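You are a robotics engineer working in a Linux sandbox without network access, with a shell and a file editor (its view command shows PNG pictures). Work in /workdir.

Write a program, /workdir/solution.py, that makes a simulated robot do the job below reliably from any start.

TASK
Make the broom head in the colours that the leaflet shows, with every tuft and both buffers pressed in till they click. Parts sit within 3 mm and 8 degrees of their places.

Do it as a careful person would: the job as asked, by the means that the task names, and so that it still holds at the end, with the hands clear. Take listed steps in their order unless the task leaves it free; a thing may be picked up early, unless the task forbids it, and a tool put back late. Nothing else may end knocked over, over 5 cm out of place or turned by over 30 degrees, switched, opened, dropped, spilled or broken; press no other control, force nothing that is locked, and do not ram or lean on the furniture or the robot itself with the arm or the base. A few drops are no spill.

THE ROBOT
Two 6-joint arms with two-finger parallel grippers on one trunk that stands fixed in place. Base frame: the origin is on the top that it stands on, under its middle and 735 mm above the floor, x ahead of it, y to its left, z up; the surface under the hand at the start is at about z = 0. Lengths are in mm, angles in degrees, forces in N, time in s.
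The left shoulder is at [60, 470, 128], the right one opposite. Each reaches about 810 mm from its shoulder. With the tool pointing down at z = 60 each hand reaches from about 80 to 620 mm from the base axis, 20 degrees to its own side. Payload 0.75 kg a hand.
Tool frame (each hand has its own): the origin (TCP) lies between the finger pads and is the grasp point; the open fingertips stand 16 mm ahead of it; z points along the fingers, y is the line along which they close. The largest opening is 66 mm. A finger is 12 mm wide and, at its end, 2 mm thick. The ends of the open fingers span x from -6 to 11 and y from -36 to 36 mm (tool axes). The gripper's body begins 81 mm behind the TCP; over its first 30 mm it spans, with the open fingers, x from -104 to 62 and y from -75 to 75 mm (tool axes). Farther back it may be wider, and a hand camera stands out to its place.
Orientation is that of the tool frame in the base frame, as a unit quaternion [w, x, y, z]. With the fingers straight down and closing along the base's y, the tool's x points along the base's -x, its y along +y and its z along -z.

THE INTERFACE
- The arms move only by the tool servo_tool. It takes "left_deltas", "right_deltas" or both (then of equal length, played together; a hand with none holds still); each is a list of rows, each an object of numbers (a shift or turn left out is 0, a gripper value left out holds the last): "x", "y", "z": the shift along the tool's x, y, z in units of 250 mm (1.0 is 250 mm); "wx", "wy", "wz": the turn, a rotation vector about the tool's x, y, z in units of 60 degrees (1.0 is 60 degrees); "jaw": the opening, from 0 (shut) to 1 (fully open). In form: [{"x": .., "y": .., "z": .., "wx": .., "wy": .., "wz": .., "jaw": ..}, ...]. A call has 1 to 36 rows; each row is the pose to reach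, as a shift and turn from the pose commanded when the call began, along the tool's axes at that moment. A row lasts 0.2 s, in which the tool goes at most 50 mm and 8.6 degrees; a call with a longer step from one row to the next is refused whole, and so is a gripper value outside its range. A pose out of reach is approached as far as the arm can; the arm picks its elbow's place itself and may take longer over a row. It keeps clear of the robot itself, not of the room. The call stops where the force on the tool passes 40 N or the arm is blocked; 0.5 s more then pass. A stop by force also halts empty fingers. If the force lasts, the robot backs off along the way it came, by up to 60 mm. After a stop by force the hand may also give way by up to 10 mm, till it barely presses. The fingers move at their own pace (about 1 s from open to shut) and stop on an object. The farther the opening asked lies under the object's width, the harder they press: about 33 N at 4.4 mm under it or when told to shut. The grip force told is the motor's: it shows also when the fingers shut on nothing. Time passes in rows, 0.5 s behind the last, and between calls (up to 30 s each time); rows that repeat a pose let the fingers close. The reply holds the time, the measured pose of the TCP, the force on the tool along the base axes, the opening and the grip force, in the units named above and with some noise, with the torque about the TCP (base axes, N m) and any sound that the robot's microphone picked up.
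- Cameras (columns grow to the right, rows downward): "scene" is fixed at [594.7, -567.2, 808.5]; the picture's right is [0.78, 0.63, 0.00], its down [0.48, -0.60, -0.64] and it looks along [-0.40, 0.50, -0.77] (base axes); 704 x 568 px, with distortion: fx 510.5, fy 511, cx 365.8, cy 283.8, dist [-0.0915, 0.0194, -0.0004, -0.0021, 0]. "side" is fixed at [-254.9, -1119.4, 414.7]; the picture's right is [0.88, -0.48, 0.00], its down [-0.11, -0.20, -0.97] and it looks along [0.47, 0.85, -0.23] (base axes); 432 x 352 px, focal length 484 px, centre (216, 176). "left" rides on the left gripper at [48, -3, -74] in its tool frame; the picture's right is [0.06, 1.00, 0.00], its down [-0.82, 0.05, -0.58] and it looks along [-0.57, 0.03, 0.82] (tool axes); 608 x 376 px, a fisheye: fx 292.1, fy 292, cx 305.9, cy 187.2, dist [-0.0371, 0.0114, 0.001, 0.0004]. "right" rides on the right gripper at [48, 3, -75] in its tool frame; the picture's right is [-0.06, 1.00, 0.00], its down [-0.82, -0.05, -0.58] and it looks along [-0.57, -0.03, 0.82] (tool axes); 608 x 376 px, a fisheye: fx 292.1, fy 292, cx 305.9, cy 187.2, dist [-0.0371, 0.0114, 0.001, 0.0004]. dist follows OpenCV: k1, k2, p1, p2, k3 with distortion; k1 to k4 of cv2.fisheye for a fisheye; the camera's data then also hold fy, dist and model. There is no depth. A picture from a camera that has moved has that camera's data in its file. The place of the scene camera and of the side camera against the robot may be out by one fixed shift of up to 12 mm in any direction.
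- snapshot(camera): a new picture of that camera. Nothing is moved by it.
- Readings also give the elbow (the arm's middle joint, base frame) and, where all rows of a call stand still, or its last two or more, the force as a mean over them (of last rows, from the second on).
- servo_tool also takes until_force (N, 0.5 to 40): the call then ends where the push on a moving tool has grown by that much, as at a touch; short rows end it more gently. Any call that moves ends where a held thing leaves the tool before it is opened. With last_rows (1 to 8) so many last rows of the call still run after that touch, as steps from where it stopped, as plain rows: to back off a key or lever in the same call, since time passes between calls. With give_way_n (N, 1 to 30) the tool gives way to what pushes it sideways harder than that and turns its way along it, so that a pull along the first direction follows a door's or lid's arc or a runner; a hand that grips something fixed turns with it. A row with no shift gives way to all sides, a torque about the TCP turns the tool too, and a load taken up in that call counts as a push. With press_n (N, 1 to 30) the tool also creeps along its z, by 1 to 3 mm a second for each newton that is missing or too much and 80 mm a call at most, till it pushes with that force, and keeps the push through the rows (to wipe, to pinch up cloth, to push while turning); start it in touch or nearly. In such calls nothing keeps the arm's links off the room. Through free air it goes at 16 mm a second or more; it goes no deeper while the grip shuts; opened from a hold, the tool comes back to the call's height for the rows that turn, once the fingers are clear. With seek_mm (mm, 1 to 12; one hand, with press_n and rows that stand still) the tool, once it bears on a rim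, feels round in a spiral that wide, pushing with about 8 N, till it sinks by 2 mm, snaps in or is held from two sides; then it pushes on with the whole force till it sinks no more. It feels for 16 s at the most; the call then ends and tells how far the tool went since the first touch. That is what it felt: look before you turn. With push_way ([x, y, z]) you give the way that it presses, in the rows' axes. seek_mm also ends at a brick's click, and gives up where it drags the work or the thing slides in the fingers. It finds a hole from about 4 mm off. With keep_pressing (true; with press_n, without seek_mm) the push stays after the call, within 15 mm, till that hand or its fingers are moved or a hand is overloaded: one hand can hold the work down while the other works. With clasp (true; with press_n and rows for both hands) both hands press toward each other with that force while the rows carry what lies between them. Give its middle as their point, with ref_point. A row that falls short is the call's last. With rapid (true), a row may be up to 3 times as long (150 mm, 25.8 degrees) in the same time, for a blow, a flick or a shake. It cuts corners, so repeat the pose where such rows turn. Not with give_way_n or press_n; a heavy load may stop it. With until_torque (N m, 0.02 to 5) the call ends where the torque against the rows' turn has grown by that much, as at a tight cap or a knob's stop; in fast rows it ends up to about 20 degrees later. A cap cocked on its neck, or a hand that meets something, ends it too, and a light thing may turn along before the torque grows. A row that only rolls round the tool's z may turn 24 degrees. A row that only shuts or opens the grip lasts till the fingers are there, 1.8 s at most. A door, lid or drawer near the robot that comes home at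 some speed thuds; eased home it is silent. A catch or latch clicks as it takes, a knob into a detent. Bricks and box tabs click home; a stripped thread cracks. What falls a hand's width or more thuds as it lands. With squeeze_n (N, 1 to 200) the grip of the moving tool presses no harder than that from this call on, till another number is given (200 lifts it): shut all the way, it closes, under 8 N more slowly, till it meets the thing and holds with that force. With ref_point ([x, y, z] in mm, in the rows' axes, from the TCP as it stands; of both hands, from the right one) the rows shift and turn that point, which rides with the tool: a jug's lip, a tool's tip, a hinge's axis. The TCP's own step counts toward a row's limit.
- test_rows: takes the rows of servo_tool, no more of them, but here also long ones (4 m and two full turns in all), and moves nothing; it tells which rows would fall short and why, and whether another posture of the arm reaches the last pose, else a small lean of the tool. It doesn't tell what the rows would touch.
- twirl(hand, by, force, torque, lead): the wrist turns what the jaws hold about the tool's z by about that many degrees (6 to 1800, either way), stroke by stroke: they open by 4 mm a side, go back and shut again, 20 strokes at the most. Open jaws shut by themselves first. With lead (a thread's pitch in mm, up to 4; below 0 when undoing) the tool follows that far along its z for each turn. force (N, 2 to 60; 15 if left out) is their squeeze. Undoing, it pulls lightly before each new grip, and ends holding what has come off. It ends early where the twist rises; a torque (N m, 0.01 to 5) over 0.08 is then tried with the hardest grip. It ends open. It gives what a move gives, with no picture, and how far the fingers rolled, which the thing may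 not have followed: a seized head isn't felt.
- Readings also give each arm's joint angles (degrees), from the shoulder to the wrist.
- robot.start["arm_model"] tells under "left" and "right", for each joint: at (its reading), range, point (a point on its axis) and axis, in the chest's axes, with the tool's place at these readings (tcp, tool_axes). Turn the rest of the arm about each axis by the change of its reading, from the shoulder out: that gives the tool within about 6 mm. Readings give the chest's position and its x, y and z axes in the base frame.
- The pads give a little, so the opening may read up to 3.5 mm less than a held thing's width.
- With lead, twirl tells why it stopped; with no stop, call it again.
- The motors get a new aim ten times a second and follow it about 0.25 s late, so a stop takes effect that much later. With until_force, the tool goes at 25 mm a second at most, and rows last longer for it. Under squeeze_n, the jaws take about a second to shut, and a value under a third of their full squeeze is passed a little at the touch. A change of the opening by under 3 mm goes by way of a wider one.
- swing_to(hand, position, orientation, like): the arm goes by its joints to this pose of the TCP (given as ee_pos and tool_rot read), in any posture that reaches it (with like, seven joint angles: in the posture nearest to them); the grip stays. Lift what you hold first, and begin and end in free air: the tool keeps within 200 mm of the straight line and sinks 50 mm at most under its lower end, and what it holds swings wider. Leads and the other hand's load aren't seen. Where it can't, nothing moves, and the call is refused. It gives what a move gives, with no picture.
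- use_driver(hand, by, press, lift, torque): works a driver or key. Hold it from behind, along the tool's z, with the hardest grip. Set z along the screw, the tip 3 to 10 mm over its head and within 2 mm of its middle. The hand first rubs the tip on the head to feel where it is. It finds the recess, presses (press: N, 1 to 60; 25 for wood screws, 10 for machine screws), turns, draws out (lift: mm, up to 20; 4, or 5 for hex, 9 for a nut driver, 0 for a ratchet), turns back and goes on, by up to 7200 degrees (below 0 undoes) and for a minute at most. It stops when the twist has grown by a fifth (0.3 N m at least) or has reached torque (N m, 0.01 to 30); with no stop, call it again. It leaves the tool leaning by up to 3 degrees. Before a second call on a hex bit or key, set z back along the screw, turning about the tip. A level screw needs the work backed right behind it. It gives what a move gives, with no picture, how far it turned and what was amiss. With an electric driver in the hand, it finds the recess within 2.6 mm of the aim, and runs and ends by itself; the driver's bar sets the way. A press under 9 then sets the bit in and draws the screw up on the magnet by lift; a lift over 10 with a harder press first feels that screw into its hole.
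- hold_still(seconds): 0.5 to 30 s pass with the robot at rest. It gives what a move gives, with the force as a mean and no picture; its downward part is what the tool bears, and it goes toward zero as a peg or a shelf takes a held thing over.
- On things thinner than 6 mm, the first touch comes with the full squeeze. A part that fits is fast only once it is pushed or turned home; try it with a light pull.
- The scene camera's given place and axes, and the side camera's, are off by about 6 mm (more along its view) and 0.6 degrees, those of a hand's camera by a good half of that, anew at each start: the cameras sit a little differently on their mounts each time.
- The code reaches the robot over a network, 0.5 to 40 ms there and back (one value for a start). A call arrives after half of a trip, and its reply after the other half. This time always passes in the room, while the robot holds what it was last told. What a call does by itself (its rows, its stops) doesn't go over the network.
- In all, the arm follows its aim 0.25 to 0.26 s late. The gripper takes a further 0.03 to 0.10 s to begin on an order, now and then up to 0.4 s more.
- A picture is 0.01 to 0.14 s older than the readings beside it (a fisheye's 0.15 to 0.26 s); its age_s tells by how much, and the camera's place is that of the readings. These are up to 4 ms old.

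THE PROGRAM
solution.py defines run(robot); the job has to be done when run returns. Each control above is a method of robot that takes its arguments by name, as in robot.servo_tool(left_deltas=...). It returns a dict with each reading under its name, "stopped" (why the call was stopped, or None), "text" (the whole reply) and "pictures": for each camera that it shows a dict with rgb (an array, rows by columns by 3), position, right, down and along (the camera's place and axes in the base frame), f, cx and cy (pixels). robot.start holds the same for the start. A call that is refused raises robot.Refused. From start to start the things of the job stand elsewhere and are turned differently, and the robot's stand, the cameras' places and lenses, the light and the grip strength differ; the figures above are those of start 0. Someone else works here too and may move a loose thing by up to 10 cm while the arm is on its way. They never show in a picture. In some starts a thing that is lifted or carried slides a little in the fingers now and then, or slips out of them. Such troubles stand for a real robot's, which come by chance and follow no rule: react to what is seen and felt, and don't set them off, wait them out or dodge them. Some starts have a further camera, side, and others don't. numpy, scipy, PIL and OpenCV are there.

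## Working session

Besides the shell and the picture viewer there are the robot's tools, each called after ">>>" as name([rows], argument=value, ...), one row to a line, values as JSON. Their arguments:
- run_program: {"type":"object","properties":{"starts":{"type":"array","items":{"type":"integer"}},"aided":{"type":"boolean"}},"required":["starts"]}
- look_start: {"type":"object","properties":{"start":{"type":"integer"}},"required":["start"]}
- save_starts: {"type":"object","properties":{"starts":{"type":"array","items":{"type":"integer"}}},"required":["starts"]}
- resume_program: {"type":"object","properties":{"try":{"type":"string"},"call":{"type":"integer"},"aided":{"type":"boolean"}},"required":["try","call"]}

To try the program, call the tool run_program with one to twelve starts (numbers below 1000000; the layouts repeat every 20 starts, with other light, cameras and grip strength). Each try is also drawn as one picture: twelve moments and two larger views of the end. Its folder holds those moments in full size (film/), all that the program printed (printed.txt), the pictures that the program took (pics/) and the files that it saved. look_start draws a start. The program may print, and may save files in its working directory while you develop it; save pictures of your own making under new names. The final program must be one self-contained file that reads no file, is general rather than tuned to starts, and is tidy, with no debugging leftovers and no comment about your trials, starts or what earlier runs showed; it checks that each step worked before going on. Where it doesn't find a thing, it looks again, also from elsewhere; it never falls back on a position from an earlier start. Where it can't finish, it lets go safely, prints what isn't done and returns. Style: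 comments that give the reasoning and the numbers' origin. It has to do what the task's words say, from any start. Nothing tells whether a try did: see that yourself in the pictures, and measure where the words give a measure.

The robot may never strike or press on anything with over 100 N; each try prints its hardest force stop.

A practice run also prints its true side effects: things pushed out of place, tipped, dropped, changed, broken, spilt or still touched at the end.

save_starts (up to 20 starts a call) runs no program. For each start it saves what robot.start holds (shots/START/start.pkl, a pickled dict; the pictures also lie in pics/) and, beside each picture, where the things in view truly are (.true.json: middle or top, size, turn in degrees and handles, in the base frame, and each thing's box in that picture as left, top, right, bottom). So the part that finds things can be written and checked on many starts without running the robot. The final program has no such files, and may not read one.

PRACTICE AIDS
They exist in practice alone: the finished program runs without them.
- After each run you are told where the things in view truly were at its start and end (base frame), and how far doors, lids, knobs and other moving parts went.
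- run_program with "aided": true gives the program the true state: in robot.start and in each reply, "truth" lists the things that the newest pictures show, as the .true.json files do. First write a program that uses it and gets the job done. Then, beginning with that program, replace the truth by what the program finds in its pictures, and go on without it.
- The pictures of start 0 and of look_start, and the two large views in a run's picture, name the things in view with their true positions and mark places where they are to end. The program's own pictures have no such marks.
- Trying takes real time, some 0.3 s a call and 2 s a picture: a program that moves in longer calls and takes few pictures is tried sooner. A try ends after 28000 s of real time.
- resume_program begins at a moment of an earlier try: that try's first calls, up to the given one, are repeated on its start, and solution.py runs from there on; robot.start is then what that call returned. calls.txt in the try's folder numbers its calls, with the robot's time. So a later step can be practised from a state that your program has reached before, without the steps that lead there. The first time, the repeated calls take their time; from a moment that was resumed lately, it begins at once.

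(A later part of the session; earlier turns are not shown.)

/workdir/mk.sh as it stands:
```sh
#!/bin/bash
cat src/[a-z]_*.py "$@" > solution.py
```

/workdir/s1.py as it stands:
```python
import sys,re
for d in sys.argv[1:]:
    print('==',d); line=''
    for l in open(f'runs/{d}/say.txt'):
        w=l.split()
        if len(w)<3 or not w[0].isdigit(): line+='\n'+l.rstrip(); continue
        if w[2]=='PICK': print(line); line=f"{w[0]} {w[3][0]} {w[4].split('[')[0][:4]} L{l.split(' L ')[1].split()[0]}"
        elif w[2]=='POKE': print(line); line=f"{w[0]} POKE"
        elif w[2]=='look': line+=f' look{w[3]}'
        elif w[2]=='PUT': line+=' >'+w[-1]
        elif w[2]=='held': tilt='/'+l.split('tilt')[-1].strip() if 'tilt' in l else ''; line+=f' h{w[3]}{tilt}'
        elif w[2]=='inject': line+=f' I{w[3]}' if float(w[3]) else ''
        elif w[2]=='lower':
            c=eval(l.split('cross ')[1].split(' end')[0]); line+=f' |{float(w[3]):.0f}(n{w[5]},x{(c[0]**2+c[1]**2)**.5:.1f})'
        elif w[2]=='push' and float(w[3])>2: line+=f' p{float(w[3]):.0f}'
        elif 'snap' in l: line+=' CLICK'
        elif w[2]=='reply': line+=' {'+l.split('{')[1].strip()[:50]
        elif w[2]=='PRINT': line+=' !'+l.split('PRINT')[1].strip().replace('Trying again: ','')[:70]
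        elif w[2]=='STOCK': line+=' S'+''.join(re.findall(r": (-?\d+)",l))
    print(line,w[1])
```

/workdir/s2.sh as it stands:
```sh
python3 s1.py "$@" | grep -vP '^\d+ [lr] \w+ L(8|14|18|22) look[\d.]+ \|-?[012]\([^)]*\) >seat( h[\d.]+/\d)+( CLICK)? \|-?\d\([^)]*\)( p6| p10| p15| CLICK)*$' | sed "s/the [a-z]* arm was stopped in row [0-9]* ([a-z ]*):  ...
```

>>> run_program(starts=[20,22,23,24,25,33,37], aided=true)

```text
start 20: the program ran to its end; ended at 851 s after 641 calls; force stops 0; side effects: none; picture: runs/024_start20/film.png
truly, at the start (base frame, mm): cream tuft middle [442.0, 222.0, 52.0], turned -105.0 degrees; cream tuft middle [431.0, 50.0, 52.0], turned -146.0 degrees; cream tuft middle [492.0, -181.0, 52.0], turned 169.0 degrees; cream tuft middle [389.0, 356.0, 52.0], turned -37.0 degrees; cream tuft middle [277.0, 340.0, 52.0], turned -142.0 degrees; cream tuft middle [489.0, 203.0, 52.0], turned -110.0 degrees; golden tuft middle [475.0, -134.0, 52.0], turned 113.0 degrees; golden tuft middle [426.0, -136.0, 52.0], turned 140.0 degrees; golden tuft middle [291.0, -349.0, 52.0], turned -60.0 degrees; golden tuft middle [508.0, -299.0, 52.0], turned -86.0 degrees; dark brown tuft middle [419.0, 3.0, 52.0], turned 23.0 degrees; dark brown tuft middle [422.0, -411.0, 52.0], turned 90.0 degrees; dark brown tuft middle [336.0, -424.0, 52.0], turned -122.0 degrees; dark brown tuft middle [322.0, 185.0, 52.0], turned -77.0 degrees; rubber buffer middle [288.0, 245.0, 20.0], turned -88.0 degrees; rubber buffer middle [316.0, -281.0, 20.0], turned 147.0 degrees
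truly, at the end (base frame, mm): cream tuft middle [238.0, -75.0, 62.0], turned 180.0 degrees; cream tuft middle [238.0, -35.0, 62.0], turned -162.0 degrees; cream tuft middle [280.0, -75.0, 62.0], turned -147.0 degrees; cream tuft middle [280.0, 5.0, 62.0], turned -159.0 degrees; cream tuft middle [238.0, 5.0, 62.0], turned -172.0 degrees; cream tuft middle [280.0, -35.0, 62.0], turned -170.0 degrees; golden tuft middle [238.0, 45.0, 62.0], turned 158.0 degrees; golden tuft middle [239.0, -115.0, 62.0], turned -138.0 degrees; golden tuft middle [281.0, -115.0, 62.0], turned -61.0 degrees; golden tuft middle [280.0, 45.0, 62.0], turned -10.0 degrees; dark brown tuft middle [238.0, 85.0, 62.0], turned 23.0 degrees; dark brown tuft middle [239.0, -155.0, 62.0], turned -150.0 degrees; dark brown tuft middle [281.0, -155.0, 62.0], turned 14.0 degrees; dark brown tuft middle [280.0, 85.0, 62.0], turned -77.0 degrees; rubber buffer middle [259.0, 128.0, 30.0], turned -74.0 degrees; rubber buffer middle [260.0, -198.0, 30.0], turned -108.0 degrees
641 Done: all tufts and both buffers clicked home.

start 22: the program ran to its end; ended at 1086 s after 776 calls; force stops 0; side effects: none; picture: runs/024_start22/film.png
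truly, at the start (base frame, mm): cream tuft middle [315.0, 30.0, 52.0], turned -79.0 degrees; cream tuft middle [290.0, 110.0, 52.0], turned 170.0 degrees; cream tuft middle [408.0, -75.0, 52.0], turned 79.0 degrees; cream tuft middle [435.0, 35.0, 52.0], turned 155.0 degrees; cream tuft middle [454.0, 342.0, 52.0], turned 130.0 degrees; cream tuft middle [321.0, 452.0, 25.0], turned 166.0 degrees; golden tuft middle [416.0, -357.0, 52.0], turned -175.0 degrees; golden tuft middle [273.0, -348.0, 52.0], turned -45.0 degrees; golden tuft middle [506.0, -306.0, 10.0], turned -104.0 degrees; golden tuft middle [375.0, 78.0, 52.0], turned 131.0 degrees; dark brown tuft middle [430.0, 267.0, 52.0], turned 114.0 degrees; dark brown tuft middle [346.0, -71.0, 52.0], turned 156.0 degrees; dark brown tuft middle [411.0, -278.0, 52.0], turned 69.0 degrees; dark brown tuft middle [225.0, 237.0, 52.0], turned 134.0 degrees; rubber buffer middle [428.0, -199.0, 20.0], turned -149.0 degrees; rubber buffer middle [437.0, 94.0, 20.0], turned 83.0 degrees
truly, at the end (base frame, mm): cream tuft middle [230.0, 15.0, 62.0], turned -110.0 degrees; cream tuft middle [188.0, 55.0, 62.0], turned -101.0 degrees; cream tuft middle [231.0, -25.0, 62.0], turned -176.0 degrees; cream tuft middle [189.0, -25.0, 62.0], turned -146.0 degrees; cream tuft middle [230.0, 55.0, 62.0], turned 69.0 degrees; cream tuft middle [188.0, 15.0, 62.0], turned -31.0 degrees; golden tuft middle [231.0, -65.0, 62.0], turned -145.0 degrees; golden tuft middle [188.0, 95.0, 62.0], turned -45.0 degrees; golden tuft middle [189.0, -65.0, 62.0], turned 154.0 degrees; golden tuft middle [230.0, 95.0, 62.0], turned 85.0 degrees; dark brown tuft middle [230.0, 135.0, 62.0], turned 24.0 degrees; dark brown tuft middle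 [189.0, -105.0, 62.0], turned 125.0 degrees; dark brown tuft middle [231.0, -105.0, 62.0], turned 174.0 degrees; dark brown tuft middle [188.0, 135.0, 62.0], turned 43.0 degrees; rubber buffer middle [210.0, -148.0, 30.0], turned -152.0 degrees; rubber buffer middle [209.0, 178.0, 30.0], turned 82.0 degrees
776 Done: all tufts and both buffers clicked home.

start 23: the program ran to its end; ended at 1005 s after 718 calls; force stops 0; side effects: none; picture: runs/024_start23/film.png
truly, at the start (base frame, mm): cream tuft middle [487.0, 211.0, 52.0], turned -67.0 degrees; cream tuft middle [484.0, 343.0, 52.0], turned -44.0 degrees; cream tuft middle [327.0, -199.0, 52.0], turned 157.0 degrees; cream tuft middle [471.0, 126.0, 52.0], turned -56.0 degrees; cream tuft middle [448.0, 414.0, 52.0], turned 27.0 degrees; cream tuft middle [309.0, 393.0, 52.0], turned -132.0 degrees; golden tuft middle [302.0, -382.0, 10.0], turned -2.0 degrees; golden tuft middle [416.0, -11.0, 52.0], turned 68.0 degrees; golden tuft middle [354.0, 34.0, 52.0], turned 53.0 degrees; golden tuft middle [475.0, -173.0, 52.0], turned 92.0 degrees; dark brown tuft middle [272.0, 268.0, 52.0], turned -97.0 degrees; dark brown tuft middle [415.0, 80.0, 52.0], turned -34.0 degrees; dark brown tuft middle [489.0, -104.0, 52.0], turned -31.0 degrees; dark brown tuft middle [259.0, 400.0, 52.0], turned -53.0 degrees; rubber buffer middle [414.0, 154.0, 20.0], turned -115.0 degrees; rubber buffer middle [273.0, -189.0, 20.0], turned -20.0 degrees
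truly, at the end (base frame, mm): cream tuft middle [280.0, 65.0, 62.0], turned -159.0 degrees; cream tuft middle [280.0, 25.0, 62.0], turned -180.0 degrees; cream tuft middle [238.0, 25.0, 62.0], turned 174.0 degrees; cream tuft middle [238.0, 65.0, 62.0], turned -102.0 degrees; cream tuft middle [280.0, 105.0, 62.0], turned -99.0 degrees; cream tuft middle [238.0, 105.0, 62.0], turned -120.0 degrees; golden tuft middle [239.0, -15.0, 62.0], turned 149.0 degrees; golden tuft middle [280.0, 145.0, 62.0], turned 36.0 degrees; golden tuft middle [238.0, 145.0, 62.0], turned 42.0 degrees; golden tuft middle [281.0, -15.0, 62.0], turned 151.0 degrees; dark brown tuft middle [239.0, -55.0, 62.0], turned 157.0 degrees; dark brown tuft middle [238.0, 185.0, 62.0], turned -81.0 degrees; dark brown tuft middle [281.0, -55.0, 62.0], turned 45.0 degrees; dark brown tuft middle [280.0, 185.0, 62.0], turned 157.0 degrees; rubber buffer middle [259.0, 228.0, 30.0], turned -130.0 degrees; rubber buffer middle [260.0, -98.0, 30.0], turned -53.0 degrees
718 Done: all tufts and both buffers clicked home.

start 24: the program ran to its end; ended at 1132 s after 839 calls; force stops 0; side effects: none; picture: runs/024_start24/film.png
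truly, at the start (base frame, mm): cream tuft middle [381.0, -48.0, 52.0], turned -168.0 degrees; cream tuft middle [240.0, 211.0, 52.0], turned -54.0 degrees; cream tuft middle [421.0, 83.0, 52.0], turned 175.0 degrees; cream tuft middle [245.0, 151.0, 52.0], turned -162.0 degrees; cream tuft middle [320.0, 304.0, 52.0], turned -134.0 degrees; cream tuft middle [347.0, -101.0, 52.0], turned 178.0 degrees; golden tuft middle [411.0, -305.0, 52.0], turned 75.0 degrees; golden tuft middle [405.0, -253.0, 52.0], turned 108.0 degrees; golden tuft middle [422.0, -372.0, 52.0], turned -88.0 degrees; golden tuft middle [423.0, -165.0, 52.0], turned 92.0 degrees; dark brown tuft middle [394.0, -120.0, 52.0], turned -95.0 degrees; dark brown tuft middle [314.0, -463.0, 52.0], turned 100.0 degrees; dark brown tuft middle [365.0, -172.0, 52.0], turned -16.0 degrees; dark brown tuft middle [428.0, 215.0, 52.0], turned -132.0 degrees; rubber buffer middle [378.0, 297.0, 20.0], turned -9.0 degrees; rubber buffer middle [238.0, -326.0, 20.0], turned 39.0 degrees
truly, at the end (base frame, mm): cream tuft middle [230.0, -85.0, 62.0], turned -138.0 degrees; cream tuft middle [188.0, -45.0, 62.0], turned 37.0 degrees; cream tuft middle [231.0, -125.0, 62.0], turned 176.0 degrees; cream tuft middle [188.0, -85.0, 62.0], turned -149.0 degrees; cream tuft middle [230.0, -45.0, 62.0], turned 136.0 degrees; cream tuft middle [189.0, -125.0, 62.0], turned -91.0 degrees; golden tuft middle [231.0, -165.0, 62.0], turned 90.0 degrees; golden tuft middle [230.0, -5.0, 62.0], turned 123.0 degrees; golden tuft middle [188.0, -5.0, 62.0], turned -86.0 degrees; golden tuft middle [189.0, -165.0, 62.0], turned 93.0 degrees; dark brown tuft middle [188.0, 35.0, 62.0], turned 142.0 degrees; dark brown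 tuft middle [231.0, -205.0, 62.0], turned -107.0 degrees; dark brown tuft middle [189.0, -205.0, 62.0], turned -62.0 degrees; dark brown tuft middle [230.0, 35.0, 62.0], turned 137.0 degrees; rubber buffer middle [209.0, 78.0, 30.0], turned -131.0 degrees; rubber buffer middle [210.0, -248.0, 30.0], turned 5.0 degrees
328 Trying again: the right arm was stopped in row 14 (right hand): the held thing left the tool; the commanded pose is now the measured one
839 Done: all tufts and both buffers clicked home.

start 25: the program ran to its end; ended at 870 s after 672 calls; force stops 0; side effects: none; picture: runs/024_start25/film.png
truly, at the start (base frame, mm): cream tuft middle [443.0, -7.0, 52.0], turned -91.0 degrees; cream tuft middle [367.0, 428.0, 52.0], turned -38.0 degrees; cream tuft middle [487.0, 161.0, 52.0], turned 18.0 degrees; cream tuft middle [272.0, 387.0, 52.0], turned 135.0 degrees; cream tuft middle [339.0, 65.0, 52.0], turned -139.0 degrees; cream tuft middle [316.0, 472.0, 40.0], turned 95.0 degrees; golden tuft middle [477.0, -76.0, 52.0], turned -22.0 degrees; golden tuft middle [375.0, 1.0, 52.0], turned 37.0 degrees; golden tuft middle [281.0, -215.0, 52.0], turned 69.0 degrees; golden tuft middle [439.0, -314.0, 52.0], turned 46.0 degrees; dark brown tuft middle [313.0, 308.0, 52.0], turned -2.0 degrees; dark brown tuft middle [449.0, -188.0, 52.0], turned 36.0 degrees; dark brown tuft middle [268.0, -304.0, 52.0], turned -114.0 degrees; dark brown tuft middle [456.0, 224.0, 52.0], turned -31.0 degrees; rubber buffer middle [269.0, 275.0, 20.0], turned -85.0 degrees; rubber buffer middle [457.0, 41.0, 20.0], turned 89.0 degrees
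truly, at the end (base frame, mm): cream tuft middle [280.0, 65.0, 62.0], turned -61.0 degrees; cream tuft middle [238.0, 105.0, 62.0], turned -85.0 degrees; cream tuft middle [239.0, 25.0, 62.0], turned 77.0 degrees; cream tuft middle [281.0, 25.0, 62.0], turned 119.0 degrees; cream tuft middle [238.0, 65.0, 62.0], turned 134.0 degrees; cream tuft middle [280.0, 105.0, 62.0], turned 51.0 degrees; golden tuft middle [238.0, 145.0, 62.0], turned 51.0 degrees; golden tuft middle [280.0, 145.0, 62.0], turned 6.0 degrees; golden tuft middle [239.0, -15.0, 62.0], turned 73.0 degrees; golden tuft middle [281.0, -15.0, 62.0], turned 161.0 degrees; dark brown tuft middle [280.0, 185.0, 62.0], turned -108.0 degrees; dark brown tuft middle [239.0, -55.0, 62.0], turned 26.0 degrees; dark brown tuft middle [281.0, -55.0, 62.0], turned -10.0 degrees; dark brown tuft middle [238.0, 185.0, 62.0], turned -137.0 degrees; rubber buffer middle [259.0, 228.0, 30.0], turned -70.0 degrees; rubber buffer middle [260.0, -98.0, 30.0], turned 133.0 degrees
672 Done: all tufts and both buffers clicked home.

start 33: the program ran to its end; ended at 1030 s after 783 calls; force stops 0; side effects: none; picture: runs/024_start33/film.png
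truly, at the start (base frame, mm): cream tuft middle [327.0, 395.0, 52.0], turned -3.0 degrees; cream tuft middle [411.0, 212.0, 52.0], turned -13.0 degrees; cream tuft middle [435.0, -206.0, 52.0], turned 103.0 degrees; cream tuft middle [413.0, 134.0, 52.0], turned -26.0 degrees; cream tuft middle [391.0, 364.0, 52.0], turned 122.0 degrees; cream tuft middle [413.0, 271.0, 52.0], turned -137.0 degrees; golden tuft middle [411.0, -363.0, 52.0], turned 178.0 degrees; golden tuft middle [242.0, -207.0, 52.0], turned -128.0 degrees; golden tuft middle [318.0, 64.0, 52.0], turned -86.0 degrees; golden tuft middle [362.0, -87.0, 52.0], turned 80.0 degrees; dark brown tuft middle [258.0, 402.0, 52.0], turned -45.0 degrees; dark brown tuft middle [422.0, -36.0, 52.0], turned -82.0 degrees; dark brown tuft middle [440.0, -303.0, 52.0], turned -44.0 degrees; dark brown tuft middle [293.0, 20.0, 52.0], turned 0.0 degrees; rubber buffer middle [372.0, 70.0, 20.0], turned -175.0 degrees; rubber buffer middle [417.0, -137.0, 20.0], turned -42.0 degrees
truly, at the end (base frame, mm): cream tuft middle [230.0, 55.0, 62.0], turned -48.0 degrees; cream tuft middle [230.0, 15.0, 62.0], turned -16.0 degrees; cream tuft middle [188.0, -25.0, 62.0], turned 102.0 degrees; cream tuft middle [188.0, 15.0, 62.0], turned -86.0 degrees; cream tuft middle [188.0, 55.0, 62.0], turned 90.0 degrees; cream tuft middle [230.0, -25.0, 62.0], turned -166.0 degrees; golden tuft middle [231.0, -65.0, 62.0], turned -152.0 degrees; golden tuft middle [188.0, 95.0, 62.0], turned -145.0 degrees; golden tuft middle [230.0, 95.0, 62.0], turned -72.0 degrees; golden tuft middle [189.0, -65.0, 62.0], turned 108.0 degrees; dark brown tuft middle [230.0, 135.0, 62.0], turned 163.0 degrees; dark brown tuft middle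 [189.0, -105.0, 62.0], turned -84.0 degrees; dark brown tuft middle [231.0, -105.0, 62.0], turned 59.0 degrees; dark brown tuft middle [188.0, 135.0, 62.0], turned 75.0 degrees; rubber buffer middle [209.0, 178.0, 30.0], turned 140.0 degrees; rubber buffer middle [210.0, -148.0, 30.0], turned -15.0 degrees
601 Trying again: the fingers did not close on the buffer part
692 Trying again: the left arm was stopped in row 10 (left hand): the held thing left the tool; the commanded pose is now the measured one
783 Done: all tufts and both buffers clicked home.

start 37: the program ran to its end; ended at 1464 s after 1031 calls; force stops 0; side effects: none; picture: runs/024_start37/film.png
truly, at the start (base frame, mm): cream tuft middle [412.0, -139.0, 52.0], turned 32.0 degrees; cream tuft middle [369.0, 402.0, 27.0], turned -168.0 degrees; cream tuft middle [433.0, -52.0, 52.0], turned -178.0 degrees; cream tuft middle [250.0, 280.0, 52.0], turned -117.0 degrees; cream tuft middle [435.0, 312.0, 52.0], turned 66.0 degrees; cream tuft middle [293.0, 356.0, 52.0], turned -177.0 degrees; golden tuft middle [360.0, -49.0, 52.0], turned 97.0 degrees; golden tuft middle [361.0, 66.0, 52.0], turned -117.0 degrees; golden tuft middle [441.0, -297.0, 52.0], turned 152.0 degrees; golden tuft middle [430.0, 52.0, 52.0], turned -44.0 degrees; dark brown tuft middle [412.0, 217.0, 52.0], turned 13.0 degrees; dark brown tuft middle [250.0, -241.0, 52.0], turned 122.0 degrees; dark brown tuft middle [413.0, -186.0, 52.0], turned -159.0 degrees; dark brown tuft middle [418.0, 151.0, 52.0], turned 146.0 degrees; rubber buffer middle [318.0, -124.0, 20.0], turned -161.0 degrees; rubber buffer middle [252.0, -296.0, 20.0], turned -96.0 degrees
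truly, at the end (base frame, mm): cream tuft middle [230.0, -75.0, 62.0], turned -46.0 degrees; cream tuft middle [188.0, -35.0, 62.0], turned 81.0 degrees; cream tuft middle [230.0, -35.0, 62.0], turned -101.0 degrees; cream tuft middle [188.0, -75.0, 62.0], turned -87.0 degrees; cream tuft middle [188.0, 5.0, 62.0], turned 126.0 degrees; cream tuft middle [230.0, 5.0, 62.0], turned 31.0 degrees; golden tuft middle [188.0, -115.0, 62.0], turned 82.0 degrees; golden tuft middle [230.0, 45.0, 62.0], turned -163.0 degrees; golden tuft middle [230.0, -115.0, 62.0], turned 168.0 degrees; golden tuft middle [188.0, 45.0, 62.0], turned -45.0 degrees; dark brown tuft middle [230.0, 85.0, 62.0], turned -3.0 degrees; dark brown tuft middle [230.0, -155.0, 62.0], turned 106.0 degrees; dark brown tuft middle [188.0, -155.0, 62.0], turned -115.0 degrees; dark brown tuft middle [188.0, 85.0, 62.0], turned 101.0 degrees; rubber buffer middle [209.0, 128.0, 30.0], turned 152.0 degrees; rubber buffer middle [209.0, -198.0, 30.0], turned -127.0 degrees
306 Trying again: something is in the fingers' way to the cream part
417 Trying again: the left arm was stopped in row 16 (left hand): the held thing left the tool; the commanded pose is now the measured one
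939 Trying again: the fingers did not close on the buffer part
1031 Done: all tufts and both buffers clicked home.
```

```bash
cd /workdir && ./s2.sh runs/024_start24 runs/024_start33 runs/024_start37 runs/024_start22 2>&1 | head -80
```

```text
Traceback (most recent call last):
  File "/workdir/s1.py", line 4, in <module>
    for l in open(f'runs/{d}/say.txt'):
             ~~~~^^^^^^^^^^^^^^^^^^^^^
FileNotFoundError: [Errno 2] No such file or directory: 'runs/runs/024_start24/say.txt'
== runs/024_start24
```

```bash
cd /workdir && cat s1.py | head -60
```

```text
import sys,re
for d in sys.argv[1:]:
    print('==',d); line=''
    for l in open(f'runs/{d}/say.txt'):
        w=l.split()
        if len(w)<3 or not w[0].isdigit(): line+='\n'+l.rstrip(); continue
        if w[2]=='PICK': print(line); line=f"{w[0]} {w[3][0]} {w[4].split('[')[0][:4]} L{l.split(' L ')[1].split()[0]}"
        elif w[2]=='POKE': print(line); line=f"{w[0]} POKE"
        elif w[2]=='look': line+=f' look{w[3]}'
        elif w[2]=='PUT': line+=' >'+w[-1]
        elif w[2]=='held': tilt='/'+l.split('tilt')[-1].strip() if 'tilt' in l else ''; line+=f' h{w[3]}{tilt}'
        elif w[2]=='inject': line+=f' I{w[3]}' if float(w[3]) else ''
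        elif w[2]=='lower':
            c=eval(l.split('cross ')[1].split(' end')[0]); line+=f' |{float(w[3]):.0f}(n{w[5]},x{(c[0]**2+c[1]**2)**.5:.1f})'
        elif w[2]=='push' and float(w[3])>2: line+=f' p{float(w[3]):.0f}'
        elif 'snap' in l: line+=' CLICK'
        elif w[2]=='reply': line+=' {'+l.split('{')[1].strip()[:50]
        elif w[2]=='PRINT': line+=' !'+l.split('PRINT')[1].strip().replace('Trying again: ','')[:70]
        elif w[2]=='STOCK': line+=' S'+''.join(re.findall(r": (-?\d+)",l))
    print(line,w[1])
```

```bash
cd /workdir; cp -r src src_v6; ./s2.sh 024_start24 024_start33 024_start37 024_start22 024_start23 2>&1 | head -80
```

```text
== 024_start24
 S0000
319 r gold L14 look0.98 |1(n2,x0.6) >seat !SLIP
468 r gold L-90M6 look1.07 |1(n15,x0.7) >lay40 |-1(n35,x0.4)
533 r gold L-90 look1.11 |-0(n4,x0.5) >lay0 |-0(n6,x1.4)
558 l gold L48 look0.94 |-0(n4,x0.5) >rack h0.86/3 h0.89/2 |1(n10,x0.4)
790 r buff L8 look1.2 |-0(n4,x0.4) >seat h0.99/1 CLICK |0(n12,x0.5) !Done: all tufts and both buffers clicked home. 1132s
== 024_start33
 S0000
585 r buff L8 look1.18 |-0(n6,x1.8) !the fingers did not close on the buffer part S0000
677 l buff L8 look1.14 |-0(n4,x0.8) >seat !SLIP
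736 l buff L8 look1.14 |-1(n4,x0.2) >seat h0.94/0 CLICK |1(n11,x1.3) !Done: all tufts and both buffers clicked home. 1030s
== 024_start37
 S0000
294 l crea L-90 look0.66 |20(n3,x3.2) !something is in the fingers' way to the cream part S1000 S0000
393 l crea L-90 look0.77
400 l crea L90 look0.95 |0(n4,x0.6) >lay0 !SLIP
461 l crea L48 look1.05
467 l crea L68 look1.01 |1(n4,x0.5) >lay0 |2(n8,x0.2)
494 l crea L42 look0.91 |-0(n4,x0.2) >rack h0.97/6 h1.03/6 |2(n11,x0.1)
530 l crea L14 look0.73 |0(n2,x0.2) >seat h0.87/10 h0.87/11 |2(n21,x1.3) p6 p10 p15 p20 p25
574 r crea L14 look0.99
578 POKE CLICK |1(n9,x0.6)
661 l gold L14 look0.92 |-3(n2,x2.5) >seat h0.94/0 h0.94/2 |0(n14,x0.7) p6 CLICK p10
898 r buff L8 look1.2 |-0(n5,x0.6) >lay0 |-0(n8,x1.5)
925 l buff L8 look1.16 |-1(n4,x1.1) !the fingers did not close on the buffer part S0000
983 l buff L18 look1.13 |0(n4,x0.7) >seat h0.94/1 CLICK |0(n12,x0.4) !Done: all tufts and both buffers clicked home. 1464s
== 024_start22
 S0000
281 l crea L68 look1.01 |0(n4,x0.1) >lay0 |0(n5,x0.2)
307 l crea L42 look0.88 |0(n4,x0.6) >rack h0.81/4 h0.85/4 |0(n11,x0.7)
466 r gold L68 look1.11 |0(n4,x0.4) >lay0 |-0(n6,x0.4)
493 r gold L42 look1.16 |0(n4,x0.7) >rack h0.99/4 h1.01/3 |1(n11,x0.6)
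729 l buff L8 look1.14 |1(n4,x0.2) >seat h1.0/1 CLICK |1(n10,x0.5) !Done: all tufts and both buffers clicked home. 1086s
== 024_start23
 S0000
411 r gold L68 look1.21 |-0(n4,x0.2) >lay0 |-2(n6,x1.1)
438 r gold L42 look1.1 |-1(n4,x0.5) >rack h1.06/2 h1.07/2 |-0(n10,x0.2)
669 l buff L8 look1.08 |0(n5,x1.0) >seat h1.0/0 CLICK |2(n11,x1.1) !Done: all tufts and both buffers clicked home. 1005s
```

```bash
cd /workdir && ./mk.sh && cp solution.py final_v6.py && python -m pyflakes solution.py 2>&1 | head; grep -n -i -E "start [0-9]|run 0|debug|trial|todo|open\(" solution.py; wc -l solution.py; du -sh runs; df -h /workdir | tail -1
```

```text
python3.13: No module named pyflakes
752:        trials = np.tile(v, (169, 1))
753:        trials[:, moved] += square(1, 1 / 6)[:, :2] * possible[moved]
754:        v = trials[score(trials, 2.0).argmax()]
1758 solution.py
4.9G	runs
/dev/vda        252G  6.7G   75G   9% /
```

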